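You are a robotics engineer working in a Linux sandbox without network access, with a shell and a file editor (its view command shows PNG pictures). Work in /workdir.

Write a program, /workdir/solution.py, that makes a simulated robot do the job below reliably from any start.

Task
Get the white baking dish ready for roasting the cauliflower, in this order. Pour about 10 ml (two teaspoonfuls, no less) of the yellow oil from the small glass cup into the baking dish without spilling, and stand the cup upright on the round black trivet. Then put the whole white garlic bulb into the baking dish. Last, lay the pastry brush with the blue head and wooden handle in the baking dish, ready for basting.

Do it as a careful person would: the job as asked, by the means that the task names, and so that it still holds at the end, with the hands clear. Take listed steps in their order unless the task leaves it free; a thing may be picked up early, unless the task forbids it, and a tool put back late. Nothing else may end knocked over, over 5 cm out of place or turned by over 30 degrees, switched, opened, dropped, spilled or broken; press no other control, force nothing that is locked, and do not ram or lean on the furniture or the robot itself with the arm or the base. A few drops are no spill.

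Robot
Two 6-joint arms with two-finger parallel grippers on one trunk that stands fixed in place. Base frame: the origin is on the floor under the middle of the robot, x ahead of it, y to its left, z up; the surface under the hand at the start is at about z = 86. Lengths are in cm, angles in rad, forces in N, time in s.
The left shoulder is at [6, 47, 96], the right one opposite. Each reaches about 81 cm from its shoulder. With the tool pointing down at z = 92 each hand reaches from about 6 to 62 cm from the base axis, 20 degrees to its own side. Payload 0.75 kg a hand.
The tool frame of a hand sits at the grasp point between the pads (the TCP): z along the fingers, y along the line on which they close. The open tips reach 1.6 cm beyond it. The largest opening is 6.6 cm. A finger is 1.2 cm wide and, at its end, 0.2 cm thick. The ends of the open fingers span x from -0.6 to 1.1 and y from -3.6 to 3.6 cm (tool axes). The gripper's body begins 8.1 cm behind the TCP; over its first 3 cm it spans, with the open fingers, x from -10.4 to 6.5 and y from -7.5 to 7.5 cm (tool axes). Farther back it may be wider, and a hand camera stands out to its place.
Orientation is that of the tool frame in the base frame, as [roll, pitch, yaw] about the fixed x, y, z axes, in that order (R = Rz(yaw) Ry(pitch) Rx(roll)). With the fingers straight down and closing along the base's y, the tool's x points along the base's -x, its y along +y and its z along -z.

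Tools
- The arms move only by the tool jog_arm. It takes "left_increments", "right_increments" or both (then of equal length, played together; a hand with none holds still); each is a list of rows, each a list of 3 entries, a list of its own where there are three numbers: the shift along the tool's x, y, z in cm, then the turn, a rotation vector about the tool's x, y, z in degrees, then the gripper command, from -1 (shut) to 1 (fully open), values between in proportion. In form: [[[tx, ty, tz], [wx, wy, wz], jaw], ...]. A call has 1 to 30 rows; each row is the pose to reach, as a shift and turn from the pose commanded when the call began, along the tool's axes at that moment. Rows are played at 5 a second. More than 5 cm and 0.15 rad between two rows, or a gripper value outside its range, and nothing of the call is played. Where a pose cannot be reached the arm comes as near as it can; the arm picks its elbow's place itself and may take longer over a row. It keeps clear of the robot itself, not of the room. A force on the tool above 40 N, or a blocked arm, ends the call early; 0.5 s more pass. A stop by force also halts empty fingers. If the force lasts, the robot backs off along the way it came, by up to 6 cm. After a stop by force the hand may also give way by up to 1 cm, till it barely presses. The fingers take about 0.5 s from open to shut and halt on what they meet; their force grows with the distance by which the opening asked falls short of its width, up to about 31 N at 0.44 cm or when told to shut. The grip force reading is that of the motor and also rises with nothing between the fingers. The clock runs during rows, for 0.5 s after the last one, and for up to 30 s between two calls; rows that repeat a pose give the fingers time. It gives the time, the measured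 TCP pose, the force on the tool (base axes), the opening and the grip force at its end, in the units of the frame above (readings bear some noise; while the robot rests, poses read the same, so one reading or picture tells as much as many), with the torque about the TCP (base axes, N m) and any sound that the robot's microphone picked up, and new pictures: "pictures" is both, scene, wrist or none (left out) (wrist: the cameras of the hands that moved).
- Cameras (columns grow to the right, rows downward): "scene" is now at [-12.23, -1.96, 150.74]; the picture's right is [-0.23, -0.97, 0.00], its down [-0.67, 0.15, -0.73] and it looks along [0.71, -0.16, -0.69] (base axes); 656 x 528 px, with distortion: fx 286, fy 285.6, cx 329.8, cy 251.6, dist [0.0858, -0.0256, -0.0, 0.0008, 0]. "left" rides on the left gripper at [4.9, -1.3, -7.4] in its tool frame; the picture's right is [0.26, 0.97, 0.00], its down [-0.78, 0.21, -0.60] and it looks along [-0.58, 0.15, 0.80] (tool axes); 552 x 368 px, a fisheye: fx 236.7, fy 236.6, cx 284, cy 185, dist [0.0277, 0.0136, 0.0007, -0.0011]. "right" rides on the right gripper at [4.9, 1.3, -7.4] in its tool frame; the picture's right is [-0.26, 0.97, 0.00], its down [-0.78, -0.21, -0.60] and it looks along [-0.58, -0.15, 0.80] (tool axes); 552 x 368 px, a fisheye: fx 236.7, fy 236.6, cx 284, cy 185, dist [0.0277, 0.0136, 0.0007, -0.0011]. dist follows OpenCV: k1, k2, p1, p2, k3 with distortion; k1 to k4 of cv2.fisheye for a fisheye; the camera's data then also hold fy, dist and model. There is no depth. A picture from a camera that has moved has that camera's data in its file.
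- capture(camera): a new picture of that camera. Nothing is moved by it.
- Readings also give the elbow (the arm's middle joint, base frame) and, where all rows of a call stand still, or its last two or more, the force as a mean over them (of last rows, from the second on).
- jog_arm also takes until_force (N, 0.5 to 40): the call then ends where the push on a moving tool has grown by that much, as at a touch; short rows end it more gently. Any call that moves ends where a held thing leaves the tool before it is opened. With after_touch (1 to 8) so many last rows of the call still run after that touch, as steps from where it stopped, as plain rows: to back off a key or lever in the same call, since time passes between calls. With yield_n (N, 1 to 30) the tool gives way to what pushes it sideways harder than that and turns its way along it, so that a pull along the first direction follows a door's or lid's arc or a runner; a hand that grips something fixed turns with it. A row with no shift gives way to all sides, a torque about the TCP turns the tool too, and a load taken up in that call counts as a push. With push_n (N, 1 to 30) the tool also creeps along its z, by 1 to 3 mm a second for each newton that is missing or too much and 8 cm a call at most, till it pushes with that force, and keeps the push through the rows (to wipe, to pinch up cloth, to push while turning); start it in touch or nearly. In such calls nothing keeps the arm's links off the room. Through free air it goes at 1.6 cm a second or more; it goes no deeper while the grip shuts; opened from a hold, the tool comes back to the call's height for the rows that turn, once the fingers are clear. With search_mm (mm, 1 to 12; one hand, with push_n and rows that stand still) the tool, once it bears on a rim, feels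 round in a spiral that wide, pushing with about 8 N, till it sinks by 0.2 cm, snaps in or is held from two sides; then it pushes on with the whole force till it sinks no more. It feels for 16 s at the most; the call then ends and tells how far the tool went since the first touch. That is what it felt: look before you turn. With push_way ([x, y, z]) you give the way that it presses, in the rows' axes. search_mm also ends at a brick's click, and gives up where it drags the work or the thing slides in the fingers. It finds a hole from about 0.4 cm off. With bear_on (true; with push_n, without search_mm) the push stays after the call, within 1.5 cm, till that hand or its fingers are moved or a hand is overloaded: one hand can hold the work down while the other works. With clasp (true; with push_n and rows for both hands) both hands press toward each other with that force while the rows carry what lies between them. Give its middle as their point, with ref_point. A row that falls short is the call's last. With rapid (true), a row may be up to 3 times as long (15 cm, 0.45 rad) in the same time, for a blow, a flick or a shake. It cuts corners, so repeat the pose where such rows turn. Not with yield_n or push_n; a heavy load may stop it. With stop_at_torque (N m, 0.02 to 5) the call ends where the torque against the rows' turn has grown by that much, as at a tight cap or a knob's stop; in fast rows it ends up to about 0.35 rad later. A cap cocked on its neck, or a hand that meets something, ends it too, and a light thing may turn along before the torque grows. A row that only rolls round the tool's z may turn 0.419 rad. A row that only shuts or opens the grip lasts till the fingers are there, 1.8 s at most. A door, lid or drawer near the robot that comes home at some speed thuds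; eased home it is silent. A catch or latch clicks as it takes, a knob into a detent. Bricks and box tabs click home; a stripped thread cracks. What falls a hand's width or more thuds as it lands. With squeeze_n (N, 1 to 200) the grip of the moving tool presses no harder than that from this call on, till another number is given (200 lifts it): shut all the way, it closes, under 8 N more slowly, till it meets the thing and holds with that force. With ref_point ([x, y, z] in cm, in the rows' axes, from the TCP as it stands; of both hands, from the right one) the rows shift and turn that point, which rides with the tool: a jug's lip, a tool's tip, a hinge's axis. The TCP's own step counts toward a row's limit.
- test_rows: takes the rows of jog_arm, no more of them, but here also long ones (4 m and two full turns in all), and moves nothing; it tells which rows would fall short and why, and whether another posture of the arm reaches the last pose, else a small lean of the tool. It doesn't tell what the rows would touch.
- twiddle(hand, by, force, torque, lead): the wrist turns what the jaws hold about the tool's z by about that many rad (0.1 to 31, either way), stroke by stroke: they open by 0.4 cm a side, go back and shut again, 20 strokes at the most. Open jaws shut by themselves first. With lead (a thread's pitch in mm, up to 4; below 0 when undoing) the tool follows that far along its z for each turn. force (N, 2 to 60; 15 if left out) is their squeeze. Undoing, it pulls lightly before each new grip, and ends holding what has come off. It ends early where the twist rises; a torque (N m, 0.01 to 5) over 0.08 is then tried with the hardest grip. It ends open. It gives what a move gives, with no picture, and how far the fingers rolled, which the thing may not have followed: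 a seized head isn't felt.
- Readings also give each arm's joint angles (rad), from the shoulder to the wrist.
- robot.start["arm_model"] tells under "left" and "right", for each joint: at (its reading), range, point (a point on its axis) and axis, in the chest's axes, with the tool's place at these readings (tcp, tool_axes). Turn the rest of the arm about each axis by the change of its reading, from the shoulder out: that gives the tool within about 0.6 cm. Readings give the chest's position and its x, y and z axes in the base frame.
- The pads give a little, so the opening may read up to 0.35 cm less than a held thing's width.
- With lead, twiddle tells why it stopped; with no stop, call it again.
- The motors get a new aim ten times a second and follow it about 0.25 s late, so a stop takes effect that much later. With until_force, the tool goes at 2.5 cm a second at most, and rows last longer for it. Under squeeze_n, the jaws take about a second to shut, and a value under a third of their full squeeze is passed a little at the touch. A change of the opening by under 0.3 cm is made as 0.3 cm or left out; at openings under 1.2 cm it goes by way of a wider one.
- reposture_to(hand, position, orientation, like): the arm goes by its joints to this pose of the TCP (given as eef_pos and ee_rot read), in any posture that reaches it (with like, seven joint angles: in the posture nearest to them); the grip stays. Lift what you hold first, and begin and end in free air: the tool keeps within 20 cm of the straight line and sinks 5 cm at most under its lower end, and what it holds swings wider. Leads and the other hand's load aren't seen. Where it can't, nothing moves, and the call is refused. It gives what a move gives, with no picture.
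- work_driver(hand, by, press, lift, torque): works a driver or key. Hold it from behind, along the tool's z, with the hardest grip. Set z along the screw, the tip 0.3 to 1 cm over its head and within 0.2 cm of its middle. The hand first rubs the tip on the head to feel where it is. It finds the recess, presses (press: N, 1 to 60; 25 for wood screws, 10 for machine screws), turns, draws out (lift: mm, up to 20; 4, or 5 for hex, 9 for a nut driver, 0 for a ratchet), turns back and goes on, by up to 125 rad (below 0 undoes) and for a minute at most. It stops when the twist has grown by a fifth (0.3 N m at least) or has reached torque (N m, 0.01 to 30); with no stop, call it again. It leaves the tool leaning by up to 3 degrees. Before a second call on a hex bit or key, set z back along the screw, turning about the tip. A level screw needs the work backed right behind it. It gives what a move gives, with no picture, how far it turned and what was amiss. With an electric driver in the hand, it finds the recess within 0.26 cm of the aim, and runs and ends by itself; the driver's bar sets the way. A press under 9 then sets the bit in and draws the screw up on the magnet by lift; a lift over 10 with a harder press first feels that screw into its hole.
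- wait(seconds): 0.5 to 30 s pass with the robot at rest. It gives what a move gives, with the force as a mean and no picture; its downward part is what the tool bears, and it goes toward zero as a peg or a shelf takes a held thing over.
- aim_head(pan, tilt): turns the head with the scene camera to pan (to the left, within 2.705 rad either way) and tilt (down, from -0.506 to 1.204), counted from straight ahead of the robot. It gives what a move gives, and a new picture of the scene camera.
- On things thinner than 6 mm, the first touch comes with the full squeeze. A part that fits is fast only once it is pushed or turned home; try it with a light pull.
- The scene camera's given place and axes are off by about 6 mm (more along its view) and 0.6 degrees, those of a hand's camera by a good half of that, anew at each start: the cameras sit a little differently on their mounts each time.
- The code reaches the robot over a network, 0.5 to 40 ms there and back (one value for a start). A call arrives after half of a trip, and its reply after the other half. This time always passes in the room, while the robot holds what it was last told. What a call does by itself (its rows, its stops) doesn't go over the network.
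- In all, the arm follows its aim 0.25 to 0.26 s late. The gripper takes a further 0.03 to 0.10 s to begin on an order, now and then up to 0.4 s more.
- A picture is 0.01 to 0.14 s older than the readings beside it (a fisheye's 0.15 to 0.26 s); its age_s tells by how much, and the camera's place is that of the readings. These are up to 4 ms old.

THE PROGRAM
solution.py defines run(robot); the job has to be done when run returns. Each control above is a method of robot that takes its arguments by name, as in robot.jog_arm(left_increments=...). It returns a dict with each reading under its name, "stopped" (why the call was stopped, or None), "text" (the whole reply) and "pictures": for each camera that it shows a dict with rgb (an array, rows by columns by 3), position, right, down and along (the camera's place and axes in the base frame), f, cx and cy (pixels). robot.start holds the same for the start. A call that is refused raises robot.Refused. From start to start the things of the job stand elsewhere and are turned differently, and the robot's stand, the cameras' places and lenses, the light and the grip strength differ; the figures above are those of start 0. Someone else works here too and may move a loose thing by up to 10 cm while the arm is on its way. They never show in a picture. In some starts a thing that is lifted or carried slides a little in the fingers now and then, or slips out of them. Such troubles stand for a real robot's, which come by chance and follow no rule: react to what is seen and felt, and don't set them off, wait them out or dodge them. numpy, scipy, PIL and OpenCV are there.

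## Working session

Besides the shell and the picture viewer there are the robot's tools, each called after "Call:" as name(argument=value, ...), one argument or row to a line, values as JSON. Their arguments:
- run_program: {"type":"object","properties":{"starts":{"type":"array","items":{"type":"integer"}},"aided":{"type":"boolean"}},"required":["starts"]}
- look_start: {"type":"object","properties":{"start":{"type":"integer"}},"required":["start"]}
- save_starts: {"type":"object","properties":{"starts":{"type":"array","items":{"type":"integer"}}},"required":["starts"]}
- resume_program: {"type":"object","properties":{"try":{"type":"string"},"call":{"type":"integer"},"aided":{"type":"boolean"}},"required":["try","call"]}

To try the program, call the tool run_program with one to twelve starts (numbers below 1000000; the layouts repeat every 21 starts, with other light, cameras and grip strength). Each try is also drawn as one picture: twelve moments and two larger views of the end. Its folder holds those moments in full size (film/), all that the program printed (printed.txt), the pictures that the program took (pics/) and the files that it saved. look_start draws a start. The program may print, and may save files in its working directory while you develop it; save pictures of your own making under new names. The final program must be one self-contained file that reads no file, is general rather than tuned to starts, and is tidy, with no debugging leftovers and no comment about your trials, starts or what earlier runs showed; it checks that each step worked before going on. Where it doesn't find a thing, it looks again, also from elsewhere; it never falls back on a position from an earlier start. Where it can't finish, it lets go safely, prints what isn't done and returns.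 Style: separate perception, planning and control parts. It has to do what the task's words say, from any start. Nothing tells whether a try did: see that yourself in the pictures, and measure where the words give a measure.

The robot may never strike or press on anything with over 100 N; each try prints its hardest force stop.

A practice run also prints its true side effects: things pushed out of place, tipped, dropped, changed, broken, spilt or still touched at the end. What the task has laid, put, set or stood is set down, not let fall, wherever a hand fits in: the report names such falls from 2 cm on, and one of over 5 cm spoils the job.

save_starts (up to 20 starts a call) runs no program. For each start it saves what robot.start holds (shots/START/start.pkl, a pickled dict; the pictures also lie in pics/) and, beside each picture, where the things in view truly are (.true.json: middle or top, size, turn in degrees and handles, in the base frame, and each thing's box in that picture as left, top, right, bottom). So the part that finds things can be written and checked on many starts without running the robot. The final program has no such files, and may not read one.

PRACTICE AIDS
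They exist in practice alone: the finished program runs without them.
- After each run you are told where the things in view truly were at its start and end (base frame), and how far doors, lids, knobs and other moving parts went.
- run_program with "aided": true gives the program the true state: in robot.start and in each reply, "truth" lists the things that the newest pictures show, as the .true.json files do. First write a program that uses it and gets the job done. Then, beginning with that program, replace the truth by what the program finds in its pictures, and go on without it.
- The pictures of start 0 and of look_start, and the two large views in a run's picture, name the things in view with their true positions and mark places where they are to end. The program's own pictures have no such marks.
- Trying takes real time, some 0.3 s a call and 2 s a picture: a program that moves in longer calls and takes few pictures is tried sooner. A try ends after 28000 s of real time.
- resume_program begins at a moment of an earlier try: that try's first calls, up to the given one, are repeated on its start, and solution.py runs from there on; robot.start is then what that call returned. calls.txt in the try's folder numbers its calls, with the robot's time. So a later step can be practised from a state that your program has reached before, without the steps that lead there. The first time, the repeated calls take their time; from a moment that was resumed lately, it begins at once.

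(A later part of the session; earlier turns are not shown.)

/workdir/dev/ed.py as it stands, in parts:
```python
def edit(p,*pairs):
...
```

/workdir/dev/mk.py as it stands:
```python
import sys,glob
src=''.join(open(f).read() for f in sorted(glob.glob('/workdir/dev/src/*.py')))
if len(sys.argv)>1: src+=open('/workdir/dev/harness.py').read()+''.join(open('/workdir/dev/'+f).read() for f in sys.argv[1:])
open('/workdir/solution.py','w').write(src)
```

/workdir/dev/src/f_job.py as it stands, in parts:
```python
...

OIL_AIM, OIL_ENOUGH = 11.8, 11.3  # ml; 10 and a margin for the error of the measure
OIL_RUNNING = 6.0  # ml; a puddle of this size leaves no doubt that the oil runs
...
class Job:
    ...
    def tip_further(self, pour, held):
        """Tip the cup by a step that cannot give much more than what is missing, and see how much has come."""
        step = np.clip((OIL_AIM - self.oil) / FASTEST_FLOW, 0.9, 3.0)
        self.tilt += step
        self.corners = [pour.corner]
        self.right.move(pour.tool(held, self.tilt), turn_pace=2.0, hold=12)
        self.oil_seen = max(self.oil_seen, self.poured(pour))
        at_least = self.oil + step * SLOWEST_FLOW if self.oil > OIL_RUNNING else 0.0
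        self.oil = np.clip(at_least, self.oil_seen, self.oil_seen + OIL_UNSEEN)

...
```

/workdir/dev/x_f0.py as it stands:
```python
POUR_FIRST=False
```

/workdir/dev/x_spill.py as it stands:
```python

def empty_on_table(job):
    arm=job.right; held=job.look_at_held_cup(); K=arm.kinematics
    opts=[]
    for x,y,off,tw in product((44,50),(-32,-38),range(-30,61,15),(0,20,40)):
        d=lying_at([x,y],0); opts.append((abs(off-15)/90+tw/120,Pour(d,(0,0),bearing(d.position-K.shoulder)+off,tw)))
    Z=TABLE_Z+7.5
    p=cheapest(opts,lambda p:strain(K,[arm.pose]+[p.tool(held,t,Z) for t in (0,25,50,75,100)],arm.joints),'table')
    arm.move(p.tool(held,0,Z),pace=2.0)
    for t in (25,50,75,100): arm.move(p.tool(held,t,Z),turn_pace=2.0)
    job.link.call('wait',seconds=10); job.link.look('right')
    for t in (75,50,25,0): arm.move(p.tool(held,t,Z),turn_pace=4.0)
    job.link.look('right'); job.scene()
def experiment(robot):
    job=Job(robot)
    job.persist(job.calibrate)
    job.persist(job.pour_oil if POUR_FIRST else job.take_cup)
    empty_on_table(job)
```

Call:
resume_program(
  try="070_start740003",
  call=116,
)

```text
start 740003: the program ran to its end; ended at 215 s after 17 calls; force stops 0; side effects: spilled 15 ml or g; oil cup is still touched; something was spilt; picture: runs/074_start740003/film.png
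truly, at the start (base frame, cm): glass oil cup middle [74.3, -26.7, 88.2], turned -59.0 degrees; baking dish middle [37.1, -2.6, 88.7], turned 113.0 degrees; trivet middle [52.2, -40.7, 86.9], turned 179.0 degrees; garlic bulb middle [38.7, -27.6, 88.6], turned 3.0 degrees; pastry brush middle [43.2, 28.6, 86.6], turned 128.0 degrees; salt dish middle [59.0, -4.0, 87.2], turned -91.0 degrees; pepper dish middle [58.8, -14.8, 87.2], turned -90.0 degrees; teaspoon middle [57.5, -63.0, 86.7], turned -86.0 degrees
truly, at the end (base frame, cm): glass oil cup middle [48.5, -28.2, 96.0], turned -64.0 degrees; baking dish middle [37.1, -2.6, 88.7], turned 113.0 degrees; trivet middle [52.2, -40.7, 86.9], turned 179.0 degrees; garlic bulb middle [38.7, -27.6, 88.6], turned 3.0 degrees; pastry brush middle [43.2, 28.6, 86.6], turned 128.0 degrees; seasoning dish middle [58.2, -26.9, 87.2], turned -91.0 degrees; pepper dish middle [58.8, -14.8, 87.2], turned -90.0 degrees; salt dish middle [59.0, -4.0, 87.2], turned -91.0 degrees; hot plate dial middle [59.4, 50.5, 89.2], turned to -0.0 degrees (shut 0.0, open -240.0); butter pat middle [78.2, -13.5, 87.6]; garlic dish middle [77.6, -38.7, 87.2], turned -93.0 degrees; butter bowl middle [78.0, -11.9, 88.1], turned -90.0 degrees; butter pat middle [80.4, -11.1, 88.2]; steel pot middle [73.5, 53.5, 99.9], turned -90.0 degrees; parmesan bowl middle [79.0, 0.6, 88.2], turned -90.0 degrees; teaspoon middle [57.5, -63.0, 86.7], turned -86.0 degrees
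truly, parts that move: hot plate dial turns from 0 (shut) to -240 (open) degrees: -0 at the start, -0 to -0 on the way, -0 at the end
```

Call:
resume_program(
  try="070_start740004",
  call=115,
)

```text
start 740004: the program ran to its end; ended at 215 s after 17 calls; force stops 0; side effects: spilled 11 ml or g; oil cup is still touched; something was spilt; oil cup does not stay where it was left; picture: runs/075_start740004/film.png
truly, at the start (base frame, cm): glass oil cup middle [77.2, -23.5, 88.2], turned 100.0 degrees; baking dish middle [35.4, -1.2, 88.7], turned 0.0 degrees; trivet middle [32.6, -44.8, 86.9], turned 13.0 degrees; garlic bulb middle [32.0, -21.3, 88.6], turned -163.0 degrees; pastry brush middle [30.7, 30.9, 86.6], turned 6.0 degrees; hot plate dial middle [59.4, 55.5, 89.2], turned to -0.0 degrees (shut 0.0, open -240.0); steel pot middle [73.5, 58.5, 99.9], turned -90.0 degrees; seasoning dish middle [58.2, -21.8, 87.2], turned -91.0 degrees; pepper dish middle [58.8, -9.8, 87.2], turned -90.0 degrees; hot plate middle [73.4, 58.5, 89.7], turned -90.0 degrees; salt dish middle [59.0, 1.0, 87.2], turned -91.0 degrees
truly, at the end (base frame, cm): glass oil cup middle [41.8, -29.1, 95.3], turned 90.0 degrees; baking dish middle [35.4, -1.2, 88.7], turned 0.0 degrees; trivet middle [32.6, -44.8, 86.9], turned 13.0 degrees; garlic bulb middle [32.0, -21.3, 88.6], turned -163.0 degrees; pastry brush middle [30.7, 30.9, 86.6], turned 6.0 degrees; seasoning dish middle [58.2, -21.8, 87.2], turned -91.0 degrees; pepper dish middle [58.8, -9.8, 87.2], turned -90.0 degrees; salt dish middle [59.0, 1.0, 87.2], turned -91.0 degrees; hot plate dial middle [59.4, 55.5, 89.2], turned to -0.0 degrees (shut 0.0, open -240.0);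 teaspoon middle [57.5, -58.0, 86.7], turned -86.0 degrees; garlic dish middle [77.6, -33.7, 87.2], turned -93.0 degrees; steel pot middle [73.5, 58.5, 99.9], turned -90.0 degrees; butter pat middle [78.2, -8.5, 87.6]; butter bowl middle [78.0, -6.9, 88.1], turned -90.0 degrees
truly, parts that move: hot plate dial turns from 0 (shut) to -240 (open) degrees: -0 at the start, -0 to -0 on the way, -0 at the end
```

Call:
resume_program(
  try="070_start740005",
  call=110,
)

```text
start 740005: the program ran to its end; ended at 211 s after 17 calls; force stops 0; side effects: spilled 16 ml or g; oil cup is still touched; something was spilt; picture: runs/076_start740005/film.png
truly, at the start (base frame, cm): glass oil cup middle [69.8, -26.6, 88.2], turned 34.0 degrees; baking dish middle [35.4, -9.8, 88.7], turned 1.0 degrees; trivet middle [34.8, -50.0, 86.9], turned -5.0 degrees; garlic bulb middle [38.6, -29.1, 88.6], turned 160.0 degrees; pastry brush middle [46.4, 23.7, 86.6], turned 20.0 degrees; hot plate dial middle [59.4, 50.5, 89.2], turned to -0.0 degrees (shut 0.0, open -240.0); seasoning dish middle [58.2, -26.9, 87.2], turned -91.0 degrees; steel pot middle [73.5, 53.5, 99.9], turned -90.0 degrees; pepper dish middle [58.8, -14.8, 87.2], turned -90.0 degrees; hot plate middle [73.4, 53.5, 89.7], turned -90.0 degrees; salt dish middle [59.0, -4.0, 87.2], turned -91.0 degrees
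truly, at the end (base frame, cm): glass oil cup middle [42.0, -27.6, 96.4], turned 33.0 degrees; baking dish middle [35.4, -9.8, 88.7], turned 1.0 degrees; trivet middle [34.8, -50.0, 86.9], turned -5.0 degrees; garlic bulb middle [38.6, -29.1, 88.6], turned 160.0 degrees; pastry brush middle [46.4, 23.7, 86.6], turned 20.0 degrees; seasoning dish middle [58.2, -26.9, 87.2], turned -91.0 degrees; pepper dish middle [58.8, -14.8, 87.2], turned -90.0 degrees; salt dish middle [59.0, -4.0, 87.2], turned -91.0 degrees; hot plate dial middle [59.4, 50.5, 89.2], turned to -0.0 degrees (shut 0.0, open -240.0); steel pot middle [73.5, 53.5, 99.9], turned -90.0 degrees; butter pat middle [76.9, -10.7, 87.1]; butter pat middle [78.2, -13.5, 87.6]; butter bowl middle [78.0, -11.9, 88.1], turned -90.0 degrees; garlic dish middle [77.6, -38.7, 87.2], turned -93.0 degrees; butter pat middle [80.4, -11.1, 88.2]; hot plate middle [73.4, 53.5, 89.7], turned -90.0 degrees
truly, parts that move: hot plate dial turns from 0 (shut) to -240 (open) degrees: -0 at the start, -0 to -0 on the way, -0 at the end
```

Call:
resume_program(
  try="070_start740006",
  call=125,
)

```text
start 740006: the program ran to its end; ended at 221 s after 17 calls; force stops 0; side effects: spilled 12 ml or g; oil cup is still touched; something was spilt; picture: runs/077_start740006/film.png
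truly, at the start (base frame, cm): glass oil cup middle [72.7, -23.3, 88.2], turned -14.0 degrees; baking dish middle [34.9, -8.9, 88.7], turned 174.0 degrees; trivet middle [41.8, -47.2, 86.9], turned -14.0 degrees; garlic bulb middle [33.6, -28.2, 88.6], turned 72.0 degrees; pastry brush middle [43.1, 18.0, 86.6], turned 161.0 degrees; hot plate dial middle [59.4, 50.5, 89.2], turned to -0.0 degrees (shut 0.0, open -240.0)
truly, at the end (base frame, cm): glass oil cup middle [42.0, -27.9, 96.9], turned -25.0 degrees; baking dish middle [34.9, -8.9, 88.7], turned 174.0 degrees; trivet middle [41.8, -47.2, 86.9], turned -14.0 degrees; garlic bulb middle [33.6, -28.2, 88.6], turned 72.0 degrees; pastry brush middle [43.1, 18.0, 86.6], turned 161.0 degrees; seasoning dish middle [58.2, -26.8, 87.2], turned -91.0 degrees; pepper dish middle [58.8, -14.8, 87.2], turned -90.0 degrees; salt dish middle [59.0, -4.0, 87.2], turned -91.0 degrees; hot plate dial middle [59.4, 50.5, 89.2], turned to -0.0 degrees (shut 0.0, open -240.0); butter pat middle [78.2, -13.5, 87.6]; garlic dish middle [77.6, -38.7, 87.2], turned -93.0 degrees; butter bowl middle [78.0, -11.9, 88.1], turned -90.0 degrees; steel pot middle [73.5, 53.5, 99.9], turned -90.0 degrees; butter pat middle [80.4, -11.1, 88.2]
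truly, parts that move: hot plate dial turns from 0 (shut) to -240 (open) degrees: -0 at the start, -0 to -0 on the way, -0 at the end
```

Call:
resume_program(
  try="070_start740008",
  call=117,
)

```text
start 740008: the program ran to its end; ended at 219 s after 17 calls; force stops 0; side effects: spilled 13 ml or g; oil cup is still touched; something was spilt; picture: runs/078_start740008/film.png
truly, at the start (base frame, cm): glass oil cup middle [68.8, -24.1, 88.2], turned 179.0 degrees; baking dish middle [34.5, 4.5, 88.7], turned -2.0 degrees; trivet middle [42.1, -39.1, 86.9], turned 171.0 degrees; garlic bulb middle [30.7, -15.1, 88.6], turned -101.0 degrees; pastry brush middle [40.2, 30.0, 86.6], turned 159.0 degrees; salt dish middle [59.0, 1.0, 87.2], turned -91.0 degrees; teaspoon middle [57.5, -58.0, 86.7], turned -86.0 degrees; pepper dish middle [58.8, -9.8, 87.2], turned -90.0 degrees
truly, at the end (base frame, cm): glass oil cup middle [42.4, -28.5, 96.0], turned -178.0 degrees; baking dish middle [34.5, 4.5, 88.7], turned -2.0 degrees; trivet middle [42.1, -39.1, 86.9], turned 171.0 degrees; garlic bulb middle [30.7, -15.1, 88.6], turned -101.0 degrees; pastry brush middle [40.2, 30.0, 86.6], turned 159.0 degrees; seasoning dish middle [58.2, -21.9, 87.2], turned -91.0 degrees; pepper dish middle [58.8, -9.8, 87.2], turned -90.0 degrees; salt dish middle [59.0, 1.0, 87.2], turned -91.0 degrees; hot plate dial middle [59.4, 55.5, 89.2], turned to -0.0 degrees (shut 0.0, open -240.0); garlic dish middle [77.6, -33.7, 87.2], turned -93.0 degrees; teaspoon middle [57.5, -58.0, 86.7], turned -86.0 degrees; steel pot middle [73.5, 58.5, 99.9], turned -90.0 degrees; butter pat middle [78.2, -8.5, 87.6]; butter bowl middle [78.0, -6.9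, 88.1], turned -90.0 degrees
truly, parts that move: hot plate dial turns from 0 (shut) to -240 (open) degrees: -0 at the start, -0 to -0 on the way, -0 at the end
```

Call:
resume_program(
  try="070_start740009",
  call=112,
)

```text
start 740009: the program ran to its end; ended at 215 s after 17 calls; force stops 0; side effects: spilled 17 ml or g; oil cup is still touched; something was spilt; picture: runs/079_start740009/film.png
truly, at the start (base frame, cm): glass oil cup middle [68.4, -10.6, 88.2], turned -23.0 degrees; baking dish middle [40.8, 11.9, 88.7], turned -89.0 degrees; trivet middle [38.9, -30.5, 86.9], turned -87.0 degrees; garlic bulb middle [30.7, -11.4, 88.6], turned 26.0 degrees; pastry brush middle [36.7, 36.1, 86.6], turned 2.0 degrees; salt dish middle [59.0, 11.0, 87.2], turned -91.0 degrees; teaspoon middle [57.5, -48.0, 86.7], turned -86.0 degrees; pepper dish middle [58.8, 0.2, 87.2], turned -90.0 degrees
truly, at the end (base frame, cm): glass oil cup middle [41.4, -28.1, 96.9], turned -42.0 degrees; baking dish middle [40.8, 11.9, 88.7], turned -89.0 degrees; trivet middle [38.9, -30.5, 86.9], turned -87.0 degrees; garlic bulb middle [30.7, -11.4, 88.6], turned 26.0 degrees; pastry brush middle [36.7, 36.1, 86.6], turned 2.0 degrees; seasoning dish middle [58.2, -11.8, 87.2], turned -91.0 degrees; teaspoon middle [57.5, -48.0, 86.7], turned -86.0 degrees; pepper dish middle [58.8, 0.2, 87.2], turned -90.0 degrees; hot plate dial middle [59.4, 65.5, 89.2], turned to -0.0 degrees (shut 0.0, open -240.0); garlic dish middle [77.6, -23.7, 87.2], turned -93.0 degrees; small mixing bowl middle [72.5, -48.5, 89.9], turned -90.0 degrees; salt dish middle [59.0, 11.0, 87.2], turned -91.0 degrees
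truly, parts that move: hot plate dial turns from 0 (shut) to -240 (open) degrees: -0 at the start, -0 to -0 on the way, -0 at the end
```

Call:
resume_program(
  try="070_start740010",
  call=112,
)

```text
start 740010: the program ran to its end; ended at 209 s after 17 calls; force stops 0; side effects: spilled 19 ml or g; oil cup is still touched; something was spilt; picture: runs/080_start740010/film.png
truly, at the start (base frame, cm): glass oil cup middle [73.1, -34.8, 88.2], turned -82.0 degrees; baking dish middle [42.5, -4.7, 88.7], turned 87.0 degrees; trivet middle [36.8, -45.4, 86.9], turned 167.0 degrees; garlic bulb middle [47.5, -28.1, 88.6], turned 145.0 degrees; pastry brush middle [45.6, 24.0, 86.6], turned -102.0 degrees; hot plate dial middle [64.4, 50.5, 89.2], turned to -0.0 degrees (shut 0.0, open -240.0); seasoning dish middle [63.2, -26.9, 87.2], turned -91.0 degrees; steel pot middle [78.5, 53.5, 99.9], turned -90.0 degrees; pepper dish middle [63.8, -14.8, 87.2], turned -90.0 degrees; hot plate middle [78.4, 53.5, 89.7], turned -90.0 degrees
truly, at the end (base frame, cm): glass oil cup middle [41.2, -27.8, 96.7], turned -84.0 degrees; baking dish middle [42.5, -4.7, 88.7], turned 87.0 degrees; trivet middle [36.8, -45.4, 86.9], turned 167.0 degrees; garlic bulb middle [47.5, -28.1, 88.6], turned 145.0 degrees; pastry brush middle [45.6, 24.0, 86.6], turned -102.0 degrees; seasoning dish middle [63.2, -26.9, 87.2], turned -91.0 degrees; pepper dish middle [63.8, -14.8, 87.2], turned -90.0 degrees; salt dish middle [64.0, -4.0, 87.2], turned -91.0 degrees; hot plate dial middle [64.4, 50.5, 89.2], turned to -0.0 degrees (shut 0.0, open -240.0)
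truly, parts that move: hot plate dial turns from 0 (shut) to -240 (open) degrees: -0 at the start, -0 to -0 on the way, -0 at the end
```

Call:
resume_program(
  try="070_start740011",
  call=111,
)

```text
start 740011: the program ran to its end; ended at 214 s after 17 calls; force stops 0; side effects: spilled 17 ml or g; oil cup is still touched; something was spilt; picture: runs/081_start740011/film.png
truly, at the start (base frame, cm): glass oil cup middle [74.8, -22.3, 88.2], turned 58.0 degrees; baking dish middle [38.0, -1.0, 88.7], turned -90.0 degrees; trivet middle [38.8, -41.4, 86.9], turned 154.0 degrees; garlic bulb middle [38.0, -24.3, 88.6], turned 13.0 degrees; pastry brush middle [48.7, 21.8, 86.6], turned 166.0 degrees; seasoning dish middle [58.2, -21.9, 87.2], turned -91.0 degrees; salt dish middle [59.0, 1.0, 87.2], turned -91.0 degrees; pepper dish middle [58.8, -9.8, 87.2], turned -90.0 degrees
truly, at the end (base frame, cm): glass oil cup middle [47.2, -30.2, 96.5], turned 58.0 degrees; baking dish middle [38.0, -1.0, 88.7], turned -90.0 degrees; trivet middle [38.8, -41.4, 86.9], turned 154.0 degrees; garlic bulb middle [38.0, -24.3, 88.6], turned 13.0 degrees; pastry brush middle [48.7, 21.8, 86.6], turned 166.0 degrees; seasoning dish middle [58.2, -21.9, 87.2], turned -91.0 degrees; pepper dish middle [58.8, -9.8, 87.2], turned -90.0 degrees; salt dish middle [59.0, 1.0, 87.2], turned -91.0 degrees; hot plate dial middle [59.4, 55.5, 89.2], turned to -0.0 degrees (shut 0.0, open -240.0); garlic dish middle [77.6, -33.7, 87.2], turned -93.0 degrees; teaspoon middle [57.5, -58.0, 86.7], turned -86.0 degrees; butter pat middle [78.2, -8.5, 87.6]; butter bowl middle [78.0, -6.9, 88.1], turned -90.0 degrees; small mixing bowl middle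 [72.5, -58.5, 89.9], turned -90.0 degrees; steel pot middle [73.5, 58.5, 99.9], turned -90.0 degrees; butter pat middle [80.4, -6.1, 88.2]
truly, parts that move: hot plate dial turns from 0 (shut) to -240 (open) degrees: -0 at the start, -0 to -0 on the way, -0 at the end
```

Call:
resume_program(
  try="070_start740012",
  call=120,
)

```text
start 740012: the program ran to its end; ended at 218 s after 17 calls; force stops 0; side effects: spilled 10 ml or g; oil cup is still touched; something was spilt; picture: runs/082_start740012/film.png
truly, at the start (base frame, cm): glass oil cup middle [79.3, -28.6, 88.2], turned 169.0 degrees; baking dish middle [43.0, -6.0, 88.7], turned -90.0 degrees; trivet middle [55.8, -42.8, 86.9], turned 82.0 degrees; garlic bulb middle [34.0, -36.9, 88.6], turned -95.0 degrees; pastry brush middle [37.1, 20.7, 86.6], turned -38.0 degrees; hot plate dial middle [64.4, 50.5, 89.2], turned to -0.0 degrees (shut 0.0, open -240.0); steel pot middle [78.5, 53.5, 99.9], turned -90.0 degrees; seasoning dish middle [63.2, -26.8, 87.2], turned -91.0 degrees; pepper dish middle [63.8, -14.8, 87.2], turned -90.0 degrees; hot plate middle [78.4, 53.5, 89.7], turned -90.0 degrees
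truly, at the end (base frame, cm): glass oil cup middle [41.3, -29.4, 96.6], turned 160.0 degrees; baking dish middle [43.0, -6.0, 88.7], turned -90.0 degrees; trivet middle [55.8, -42.8, 86.9], turned 82.0 degrees; garlic bulb middle [34.0, -36.9, 88.6], turned -95.0 degrees; pastry brush middle [37.1, 20.7, 86.6], turned -38.0 degrees; seasoning dish middle [63.2, -26.8, 87.2], turned -91.0 degrees; pepper dish middle [63.8, -14.8, 87.2], turned -90.0 degrees; salt dish middle [64.0, -4.0, 87.2], turned -91.0 degrees; hot plate dial middle [64.4, 50.5, 89.2], turned to -0.0 degrees (shut 0.0, open -240.0)
truly, parts that move: hot plate dial turns from 0 (shut) to -240 (open) degrees: -0 at the start, -0 to -0 on the way, -0 at the end
```

```bash
cd /workdir/dev; python mk.py x_f0.py x_spill.py
```

```text
(no output)
```

Call:
run_program(
  starts=[740001,740002,740003,740004,740005,740006,740007,740008,740009,740010,740011,740012],
  aided=true,
)

```text
start 740001: the program ran to its end; ended at 132 s after 61 calls; force stops 0; side effects: spilled 30 ml or g; oil cup is still touched; something was spilt; picture: runs/083_start740001/film.png
truly, at the start (base frame, cm): glass oil cup middle [73.1, -24.3, 88.2], turned -148.0 degrees; baking dish middle [37.9, -0.7, 88.7], turned -86.0 degrees; trivet middle [54.7, -42.9, 86.9], turned -177.0 degrees; garlic bulb middle [38.2, -35.4, 88.6], turned 175.0 degrees; pastry brush middle [46.8, 27.6, 86.6], turned -155.0 degrees; seasoning dish middle [58.2, -26.8, 87.2], turned -91.0 degrees; pepper dish middle [58.8, -14.8, 87.2], turned -90.0 degrees; salt dish middle [59.0, -4.0, 87.2], turned -91.0 degrees
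truly, at the end (base frame, cm): glass oil cup middle [48.7, -28.3, 95.6], turned -171.0 degrees; baking dish middle [37.9, -0.7, 88.7], turned -86.0 degrees; trivet middle [54.7, -42.9, 86.9], turned -177.0 degrees; garlic bulb middle [38.2, -35.4, 88.6], turned 175.0 degrees; pastry brush middle [46.8, 27.6, 86.6], turned -155.0 degrees; seasoning dish middle [58.2, -26.8, 87.2], turned -91.0 degrees; pepper dish middle [58.8, -14.8, 87.2], turned -90.0 degrees; salt dish middle [59.0, -4.0, 87.2], turned -91.0 degrees; butter pat middle [78.2, -13.5, 87.6]; hot plate dial middle [59.4, 50.5, 89.2], turned to -0.0 degrees (shut 0.0, open -240.0); butter bowl middle [78.0, -11.9, 88.1], turned -90.0 degrees; garlic dish middle [77.6, -38.7, 87.2], turned -93.0 degrees; butter pat middle [80.4, -11.1, 88.2]; parmesan bowl middle [79.0, 0.7, 88.2], turned -90.0 degrees; steel pot middle [73.5, 53.5, 99.9], turned -90.0 degrees; teaspoon middle [57.5, -63.0, 86.7], turned -86.0 degrees
truly, parts that move: hot plate dial turns from 0 (shut) to -240 (open) degrees: -0 at the start, -0 to -0 on the way, -0 at the end

start 740002: the program ran to its end; ended at 131 s after 60 calls; force stops 0; side effects: spilled 26 ml or g; oil cup is still touched; something was spilt; picture: runs/083_start740002/film.png
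truly, at the start (base frame, cm): glass oil cup middle [74.1, -18.3, 88.2], turned 172.0 degrees; baking dish middle [35.5, 10.4, 88.7], turned -174.0 degrees; trivet middle [36.5, -36.1, 86.9], turned 33.0 degrees; garlic bulb middle [35.8, -16.8, 88.6], turned -123.0 degrees; pastry brush middle [47.6, 36.7, 86.6], turned 139.0 degrees; salt dish middle [59.0, 6.0, 87.2], turned -91.0 degrees; teaspoon middle [57.5, -53.0, 86.7], turned -86.0 degrees; pepper dish middle [58.8, -4.8, 87.2], turned -90.0 degrees
truly, at the end (base frame, cm): glass oil cup middle [42.5, -28.5, 94.9], turned -180.0 degrees; baking dish middle [35.5, 10.4, 88.7], turned -174.0 degrees; trivet middle [36.5, -36.1, 86.9], turned 33.0 degrees; garlic bulb middle [35.8, -16.8, 88.6], turned -123.0 degrees; pastry brush middle [47.6, 36.7, 86.6], turned 139.0 degrees; seasoning dish middle [58.2, -16.9, 87.2], turned -91.0 degrees; pepper dish middle [58.8, -4.8, 87.2], turned -90.0 degrees; hot plate dial middle [59.4, 60.5, 89.2], turned to -0.0 degrees (shut 0.0, open -240.0); teaspoon middle [57.5, -53.0, 86.7], turned -86.0 degrees; salt dish middle [59.0, 6.0, 87.2], turned -91.0 degrees; garlic dish middle [77.6, -28.7, 87.2], turned -93.0 degrees; small mixing bowl middle [72.5, -53.5, 89.9], turned -90.0 degrees; steel pot middle [73.5, 63.5, 99.9], turned -90.0 degrees
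truly, parts that move: hot plate dial turns from 0 (shut) to -240 (open) degrees: -0 at the start, -0 to -0 on the way, -0 at the end

start 740003: the program ran to its end; ended at 130 s after 60 calls; force stops 0; side effects: spilled 28 ml or g; oil cup is still touched; something was spilt; picture: runs/083_start740003/film.png
truly, at the start (base frame, cm): glass oil cup middle [74.3, -26.7, 88.2], turned -59.0 degrees; baking dish middle [37.1, -2.6, 88.7], turned 113.0 degrees; trivet middle [52.2, -40.7, 86.9], turned 179.0 degrees; garlic bulb middle [38.7, -27.6, 88.6], turned 3.0 degrees; pastry brush middle [43.2, 28.6, 86.6], turned 128.0 degrees; salt dish middle [59.0, -4.0, 87.2], turned -91.0 degrees; pepper dish middle [58.8, -14.8, 87.2], turned -90.0 degrees; teaspoon middle [57.5, -63.0, 86.7], turned -86.0 degrees
truly, at the end (base frame, cm): glass oil cup middle [41.6, -29.1, 95.2], turned -76.0 degrees; baking dish middle [37.1, -2.6, 88.7], turned 113.0 degrees; trivet middle [52.2, -40.7, 86.9], turned 179.0 degrees; garlic bulb middle [38.7, -27.6, 88.6], turned 3.0 degrees; pastry brush middle [43.2, 28.6, 86.6], turned 128.0 degrees; seasoning dish middle [58.2, -26.9, 87.2], turned -91.0 degrees; pepper dish middle [58.8, -14.8, 87.2], turned -90.0 degrees; salt dish middle [59.0, -4.0, 87.2], turned -91.0 degrees; hot plate dial middle [59.4, 50.5, 89.2], turned to -0.0 degrees (shut 0.0, open -240.0); garlic dish middle [77.6, -38.7, 87.2], turned -93.0 degrees; butter pat middle [78.2, -13.5, 87.6]; butter bowl middle [78.0, -11.9, 88.1], turned -90.0 degrees; steel pot middle [73.5, 53.5, 99.9], turned -90.0 degrees; butter pat middle [80.4, -11.1, 88.2]; teaspoon middle [57.5, -63.0, 86.7], turned -86.0 degrees
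truly, parts that move: hot plate dial turns from 0 (shut) to -240 (open) degrees: -0 at the start, -0 to -0 on the way, -0 at the end

start 740004: the program ran to its end; ended at 129 s after 60 calls; force stops 0; side effects: spilled 22 ml or g; oil cup is still touched; something was spilt; picture: runs/083_start740004/film.png
truly, at the start (base frame, cm): glass oil cup middle [77.2, -23.5, 88.2], turned 100.0 degrees; baking dish middle [35.4, -1.2, 88.7], turned 0.0 degrees; trivet middle [32.6, -44.8, 86.9], turned 13.0 degrees; garlic bulb middle [32.0, -21.3, 88.6], turned -163.0 degrees; pastry brush middle [30.7, 30.9, 86.6], turned 6.0 degrees; hot plate dial middle [59.4, 55.5, 89.2], turned to -0.0 degrees (shut 0.0, open -240.0); steel pot middle [73.5, 58.5, 99.9], turned -90.0 degrees; seasoning dish middle [58.2, -21.8, 87.2], turned -91.0 degrees; pepper dish middle [58.8, -9.8, 87.2], turned -90.0 degrees; hot plate middle [73.4, 58.5, 89.7], turned -90.0 degrees; salt dish middle [59.0, 1.0, 87.2], turned -91.0 degrees
truly, at the end (base frame, cm): glass oil cup middle [40.7, -30.6, 95.4], turned 125.0 degrees; baking dish middle [35.4, -1.2, 88.7], turned 0.0 degrees; trivet middle [32.6, -44.8, 86.9], turned 13.0 degrees; garlic bulb middle [32.0, -21.3, 88.6], turned -163.0 degrees; pastry brush middle [30.7, 30.9, 86.6], turned 6.0 degrees; seasoning dish middle [58.2, -21.8, 87.2], turned -91.0 degrees; pepper dish middle [58.8, -9.8, 87.2], turned -90.0 degrees; hot plate dial middle [59.4, 55.5, 89.2], turned to -0.0 degrees (shut 0.0, open -240.0); salt dish middle [59.0, 1.0, 87.2], turned -91.0 degrees; garlic dish middle [77.6, -33.7, 87.2], turned -93.0 degrees; steel pot middle [73.5, 58.5, 99.9], turned -90.0 degrees
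truly, parts that move: hot plate dial turns from 0 (shut) to -240 (open) degrees: -0 at the start, -0 to -0 on the way, -0 at the end

start 740005: the program ran to its end; ended at 129 s after 60 calls; force stops 0; side effects: spilled 28 ml or g; oil cup is still touched; something was spilt; picture: runs/083_start740005/film.png
truly, at the start (base frame, cm): glass oil cup middle [69.8, -26.6, 88.2], turned 34.0 degrees; baking dish middle [35.4, -9.8, 88.7], turned 1.0 degrees; trivet middle [34.8, -50.0, 86.9], turned -5.0 degrees; garlic bulb middle [38.6, -29.1, 88.6], turned 160.0 degrees; pastry brush middle [46.4, 23.7, 86.6], turned 20.0 degrees; hot plate dial middle [59.4, 50.5, 89.2], turned to -0.0 degrees (shut 0.0, open -240.0); seasoning dish middle [58.2, -26.9, 87.2], turned -91.0 degrees; steel pot middle [73.5, 53.5, 99.9], turned -90.0 degrees; pepper dish middle [58.8, -14.8, 87.2], turned -90.0 degrees; hot plate middle [73.4, 53.5, 89.7], turned -90.0 degrees; salt dish middle [59.0, -4.0, 87.2], turned -91.0 degrees
truly, at the end (base frame, cm): glass oil cup middle [41.5, -29.2, 95.5], turned 34.0 degrees; baking dish middle [35.4, -9.8, 88.7], turned 1.0 degrees; trivet middle [34.8, -50.0, 86.9], turned -5.0 degrees; garlic bulb middle [38.6, -29.1, 88.6], turned 160.0 degrees; pastry brush middle [46.4, 23.7, 86.6], turned 20.0 degrees; seasoning dish middle [58.2, -26.9, 87.2], turned -91.0 degrees; pepper dish middle [58.8, -14.8, 87.2], turned -90.0 degrees; salt dish middle [59.0, -4.0, 87.2], turned -91.0 degrees; hot plate dial middle [59.4, 50.5, 89.2], turned to -0.0 degrees (shut 0.0, open -240.0); garlic dish middle [77.6, -38.7, 87.2], turned -93.0 degrees; butter pat middle [78.2, -13.5, 87.6]; steel pot middle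 [73.5, 53.5, 99.9], turned -90.0 degrees; butter bowl middle [78.0, -11.9, 88.1], turned -90.0 degrees; teaspoon middle [57.5, -63.0, 86.7], turned -86.0 degrees; butter pat middle [80.4, -11.1, 88.2]
truly, parts that move: hot plate dial turns from 0 (shut) to -240 (open) degrees: -0 at the start, -0 to -0 on the way, -0 at the end

start 740006: the program ran to its end; ended at 129 s after 60 calls; force stops 0; side effects: spilled 25 ml or g; oil cup is still touched; something was spilt; picture: runs/083_start740006/film.png
truly, at the start (base frame, cm): glass oil cup middle [72.7, -23.3, 88.2], turned -14.0 degrees; baking dish middle [34.9, -8.9, 88.7], turned 174.0 degrees; trivet middle [41.8, -47.2, 86.9], turned -14.0 degrees; garlic bulb middle [33.6, -28.2, 88.6], turned 72.0 degrees; pastry brush middle [43.1, 18.0, 86.6], turned 161.0 degrees; hot plate dial middle [59.4, 50.5, 89.2], turned to -0.0 degrees (shut 0.0, open -240.0)
truly, at the end (base frame, cm): glass oil cup middle [41.0, -28.9, 95.8], turned -30.0 degrees; baking dish middle [34.9, -8.9, 88.7], turned 174.0 degrees; trivet middle [41.8, -47.2, 86.9], turned -14.0 degrees; garlic bulb middle [33.6, -28.2, 88.6], turned 72.0 degrees; pastry brush middle [43.1, 18.0, 86.6], turned 161.0 degrees; seasoning dish middle [58.2, -26.8, 87.2], turned -91.0 degrees; pepper dish middle [58.8, -14.8, 87.2], turned -90.0 degrees; salt dish middle [59.0, -4.0, 87.2], turned -91.0 degrees; hot plate dial middle [59.4, 50.5, 89.2], turned to -0.0 degrees (shut 0.0, open -240.0); garlic dish middle [77.6, -38.7, 87.2], turned -93.0 degrees; steel pot middle [73.5, 53.5, 99.9], turned -90.0 degrees; butter pat middle [78.2, -13.5, 87.6]; butter bowl middle [78.0, -11.9, 88.1], turned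 -90.0 degrees
truly, parts that move: hot plate dial turns from 0 (shut) to -240 (open) degrees: -0 at the start, -0 to -0 on the way, -0 at the end

start 740007: the program ran to its end; ended at 127 s after 60 calls; force stops 0; side effects: spilled 25 ml or g; oil cup is still touched; something was spilt; picture: runs/083_start740007/film.png
truly, at the start (base frame, cm): glass oil cup middle [78.8, -28.2, 88.2], turned 127.0 degrees; baking dish middle [36.2, -12.8, 88.7], turned 174.0 degrees; trivet middle [41.0, -50.5, 86.9], turned -9.0 degrees; garlic bulb middle [34.5, -30.3, 88.6], turned -168.0 degrees; pastry brush middle [34.5, 28.2, 86.6], turned -82.0 degrees; hot plate dial middle [59.4, 50.5, 89.2], turned to -0.0 degrees (shut 0.0, open -240.0); seasoning dish middle [58.2, -26.8, 87.2], turned -91.0 degrees
truly, at the end (base frame, cm): glass oil cup middle [46.7, -28.7, 95.7], turned 139.0 degrees; baking dish middle [36.2, -12.8, 88.7], turned 174.0 degrees; trivet middle [41.0, -50.5, 86.9], turned -9.0 degrees; garlic bulb middle [34.5, -30.3, 88.6], turned -168.0 degrees; pastry brush middle [34.5, 28.2, 86.6], turned -82.0 degrees; seasoning dish middle [58.2, -26.8, 87.2], turned -91.0 degrees; pepper dish middle [58.8, -14.8, 87.2], turned -90.0 degrees; salt dish middle [59.0, -4.0, 87.2], turned -91.0 degrees; hot plate dial middle [59.4, 50.5, 89.2], turned to -0.0 degrees (shut 0.0, open -240.0); garlic dish middle [77.6, -38.7, 87.2], turned -93.0 degrees; butter pat middle [78.2, -13.5, 87.6]; butter bowl middle [78.0, -11.9, 88.1], turned -90.0 degrees; butter pat middle [80.4, -11.1, 88.2]; steel pot middle [73.5, 53.5, 99.9], turned -90.0 degrees; parmesan bowl middle [79.0, 0.7, 88.2], turned -90.0 degrees
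truly, parts that move: hot plate dial turns from 0 (shut) to -240 (open) degrees: -0 at the start, -0 to -0 on the way, -0 at the end

start 740008: the program ran to its end; ended at 130 s after 61 calls; force stops 0; side effects: spilled 27 ml or g; oil cup is still touched; something was spilt; picture: runs/083_start740008/film.png
truly, at the start (base frame, cm): glass oil cup middle [68.8, -24.1, 88.2], turned 179.0 degrees; baking dish middle [34.5, 4.5, 88.7], turned -2.0 degrees; trivet middle [42.1, -39.1, 86.9], turned 171.0 degrees; garlic bulb middle [30.7, -15.1, 88.6], turned -101.0 degrees; pastry brush middle [40.2, 30.0, 86.6], turned 159.0 degrees; salt dish middle [59.0, 1.0, 87.2], turned -91.0 degrees; teaspoon middle [57.5, -58.0, 86.7], turned -86.0 degrees; pepper dish middle [58.8, -9.8, 87.2], turned -90.0 degrees
truly, at the end (base frame, cm): glass oil cup middle [41.6, -28.7, 95.2], turned 174.0 degrees; baking dish middle [34.5, 4.5, 88.7], turned -2.0 degrees; trivet middle [42.1, -39.1, 86.9], turned 171.0 degrees; garlic bulb middle [30.7, -15.1, 88.6], turned -101.0 degrees; pastry brush middle [40.2, 30.0, 86.6], turned 159.0 degrees; seasoning dish middle [58.2, -21.9, 87.2], turned -91.0 degrees; pepper dish middle [58.8, -9.8, 87.2], turned -90.0 degrees; salt dish middle [59.0, 1.0, 87.2], turned -91.0 degrees; hot plate dial middle [59.4, 55.5, 89.2], turned to -0.0 degrees (shut 0.0, open -240.0); teaspoon middle [57.5, -58.0, 86.7], turned -86.0 degrees; garlic dish middle [77.6, -33.7, 87.2], turned -93.0 degrees; steel pot middle [73.5, 58.5, 99.9], turned -90.0 degrees; butter pat middle [78.2, -8.5, 87.6]; butter bowl middle [78.0, -6.9, 88.1], turned -90.0 degrees
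truly, parts that move: hot plate dial turns from 0 (shut) to -240 (open) degrees: -0 at the start, -0 to -0 on the way, -0 at the end

start 740009: the program ran to its end; ended at 131 s after 60 calls; force stops 0; side effects: spilled 29 ml or g; oil cup is still touched; something was spilt; picture: runs/083_start740009/film.png
truly, at the start (base frame, cm): glass oil cup middle [68.4, -10.6, 88.2], turned -23.0 degrees; baking dish middle [40.8, 11.9, 88.7], turned -89.0 degrees; trivet middle [38.9, -30.5, 86.9], turned -87.0 degrees; garlic bulb middle [30.7, -11.4, 88.6], turned 26.0 degrees; pastry brush middle [36.7, 36.1, 86.6], turned 2.0 degrees; salt dish middle [59.0, 11.0, 87.2], turned -91.0 degrees; teaspoon middle [57.5, -48.0, 86.7], turned -86.0 degrees; pepper dish middle [58.8, 0.2, 87.2], turned -90.0 degrees
truly, at the end (base frame, cm): glass oil cup middle [41.8, -29.1, 95.2], turned -56.0 degrees; baking dish middle [40.8, 11.9, 88.7], turned -89.0 degrees; trivet middle [38.9, -30.5, 86.9], turned -87.0 degrees; garlic bulb middle [30.7, -11.4, 88.6], turned 26.0 degrees; pastry brush middle [36.7, 36.1, 86.6], turned 2.0 degrees; seasoning dish middle [58.2, -11.8, 87.2], turned -91.0 degrees; teaspoon middle [57.5, -48.0, 86.7], turned -86.0 degrees; pepper dish middle [58.8, 0.2, 87.2], turned -90.0 degrees; hot plate dial middle [59.4, 65.5, 89.2], turned to -0.0 degrees (shut 0.0, open -240.0); garlic dish middle [77.6, -23.7, 87.2], turned -93.0 degrees; small mixing bowl middle [72.5, -48.5, 89.9], turned -90.0 degrees; salt dish middle [59.0, 11.0, 87.2], turned -91.0 degrees; whisk middle [68.0, -61.5, 88.3], turned 2.0 degrees
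truly, parts that move: hot plate dial turns from 0 (shut) to -240 (open) degrees: -0 at the start, -0 to -0 on the way, -0 at the end

start 740010: the program ran to its end; ended at 126 s after 60 calls; force stops 0; side effects: spilled 30 ml or g; oil cup is still touched; something was spilt; picture: runs/083_start740010/film.png
truly, at the start (base frame, cm): glass oil cup middle [73.1, -34.8, 88.2], turned -82.0 degrees; baking dish middle [42.5, -4.7, 88.7], turned 87.0 degrees; trivet middle [36.8, -45.4, 86.9], turned 167.0 degrees; garlic bulb middle [47.5, -28.1, 88.6], turned 145.0 degrees; pastry brush middle [45.6, 24.0, 86.6], turned -102.0 degrees; hot plate dial middle [64.4, 50.5, 89.2], turned to -0.0 degrees (shut 0.0, open -240.0); seasoning dish middle [63.2, -26.9, 87.2], turned -91.0 degrees; steel pot middle [78.5, 53.5, 99.9], turned -90.0 degrees; pepper dish middle [63.8, -14.8, 87.2], turned -90.0 degrees; hot plate middle [78.4, 53.5, 89.7], turned -90.0 degrees
truly, at the end (base frame, cm): glass oil cup middle [40.7, -29.0, 95.5], turned -79.0 degrees; baking dish middle [42.5, -4.7, 88.7], turned 87.0 degrees; trivet middle [36.8, -45.4, 86.9], turned 167.0 degrees; garlic bulb middle [47.5, -28.1, 88.6], turned 145.0 degrees; pastry brush middle [45.6, 24.0, 86.6], turned -102.0 degrees; seasoning dish middle [63.2, -26.9, 87.2], turned -91.0 degrees; pepper dish middle [63.8, -14.8, 87.2], turned -90.0 degrees; salt dish middle [64.0, -4.0, 87.2], turned -91.0 degrees; hot plate dial middle [64.4, 50.5, 89.2], turned to -0.0 degrees (shut 0.0, open -240.0)
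truly, parts that move: hot plate dial turns from 0 (shut) to -240 (open) degrees: -0 at the start, -0 to -0 on the way, -0 at the end

start 740011: the program ran to its end; ended at 134 s after 61 calls; force stops 0; side effects: spilled 29 ml or g; oil cup is still touched; something was spilt; picture: runs/083_start740011/film.png
truly, at the start (base frame, cm): glass oil cup middle [74.8, -22.3, 88.2], turned 58.0 degrees; baking dish middle [38.0, -1.0, 88.7], turned -90.0 degrees; trivet middle [38.8, -41.4, 86.9], turned 154.0 degrees; garlic bulb middle [38.0, -24.3, 88.6], turned 13.0 degrees; pastry brush middle [48.7, 21.8, 86.6], turned 166.0 degrees; seasoning dish middle [58.2, -21.9, 87.2], turned -91.0 degrees; salt dish middle [59.0, 1.0, 87.2], turned -91.0 degrees; pepper dish middle [58.8, -9.8, 87.2], turned -90.0 degrees
truly, at the end (base frame, cm): glass oil cup middle [40.7, -30.5, 95.8], turned 79.0 degrees; baking dish middle [38.0, -1.0, 88.7], turned -90.0 degrees; trivet middle [38.8, -41.4, 86.9], turned 154.0 degrees; garlic bulb middle [38.0, -24.3, 88.6], turned 13.0 degrees; pastry brush middle [48.7, 21.8, 86.6], turned 166.0 degrees; seasoning dish middle [58.2, -21.9, 87.2], turned -91.0 degrees; pepper dish middle [58.8, -9.8, 87.2], turned -90.0 degrees; hot plate dial middle [59.4, 55.5, 89.2], turned to -0.0 degrees (shut 0.0, open -240.0); salt dish middle [59.0, 1.0, 87.2], turned -91.0 degrees; garlic dish middle [77.6, -33.7, 87.2], turned -93.0 degrees; steel pot middle [73.5, 58.5, 99.9], turned -90.0 degrees
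truly, parts that move: hot plate dial turns from 0 (shut) to -240 (open) degrees: -0 at the start, -0 to -0 on the way, -0 at the end

start 740012: the program ran to its end; ended at 129 s after 60 calls; force stops 0; side effects: spilled 21 ml or g; oil cup is still touched; something was spilt; picture: runs/083_start740012/film.png
truly, at the start (base frame, cm): glass oil cup middle [79.3, -28.6, 88.2], turned 169.0 degrees; baking dish middle [43.0, -6.0, 88.7], turned -90.0 degrees; trivet middle [55.8, -42.8, 86.9], turned 82.0 degrees; garlic bulb middle [34.0, -36.9, 88.6], turned -95.0 degrees; pastry brush middle [37.1, 20.7, 86.6], turned -38.0 degrees; hot plate dial middle [64.4, 50.5, 89.2], turned to -0.0 degrees (shut 0.0, open -240.0); steel pot middle [78.5, 53.5, 99.9], turned -90.0 degrees; seasoning dish middle [63.2, -26.8, 87.2], turned -91.0 degrees; pepper dish middle [63.8, -14.8, 87.2], turned -90.0 degrees; hot plate middle [78.4, 53.5, 89.7], turned -90.0 degrees
truly, at the end (base frame, cm): glass oil cup middle [40.0, -30.0, 95.7], turned 165.0 degrees; baking dish middle [43.0, -6.0, 88.7], turned -90.0 degrees; trivet middle [55.8, -42.8, 86.9], turned 82.0 degrees; garlic bulb middle [34.0, -36.9, 88.6], turned -95.0 degrees; pastry brush middle [37.1, 20.7, 86.6], turned -38.0 degrees; seasoning dish middle [63.2, -26.8, 87.2], turned -91.0 degrees; pepper dish middle [63.8, -14.8, 87.2], turned -90.0 degrees; salt dish middle [64.0, -4.0, 87.2], turned -91.0 degrees; hot plate dial middle [64.4, 50.5, 89.2], turned to -0.0 degrees (shut 0.0, open -240.0)
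truly, parts that move: hot plate dial turns from 0 (shut) to -240 (open) degrees: -0 at the start, -0 to -0 on the way, -0 at the end
```

```bash
cd /workdir/dev; python mk.py; cmp ../solution.py final_070.py && echo restored
```

```text
restored
```

```bash
cd /workdir/dev; python - <<'E'
from ed import edit
edit('f_job.py',('OIL_AIM, OIL_ENOUGH = 11.8, 11.3','OIL_AIM, OIL_ENOUGH = 11.5, 11.1'),('FASTEST_FLOW, 0.9, 3.0)','FASTEST_FLOW, 0.7, 3.0)'))
E
python mk.py; cp ../solution.py final_084.py; rm -rf src_084; cp -r src src_084; diff final_070.py final_084.py
```

```text
1315c1315
< OIL_AIM, OIL_ENOUGH = 11.8, 11.3  # ml; 10 and a margin for the error of the measure
---
> OIL_AIM, OIL_ENOUGH = 11.5, 11.1  # ml; 10 and a margin for the error of the measure
1533c1533
<         step = np.clip((OIL_AIM - self.oil) / FASTEST_FLOW, 0.9, 3.0)
---
>         step = np.clip((OIL_AIM - self.oil) / FASTEST_FLOW, 0.7, 3.0)
```

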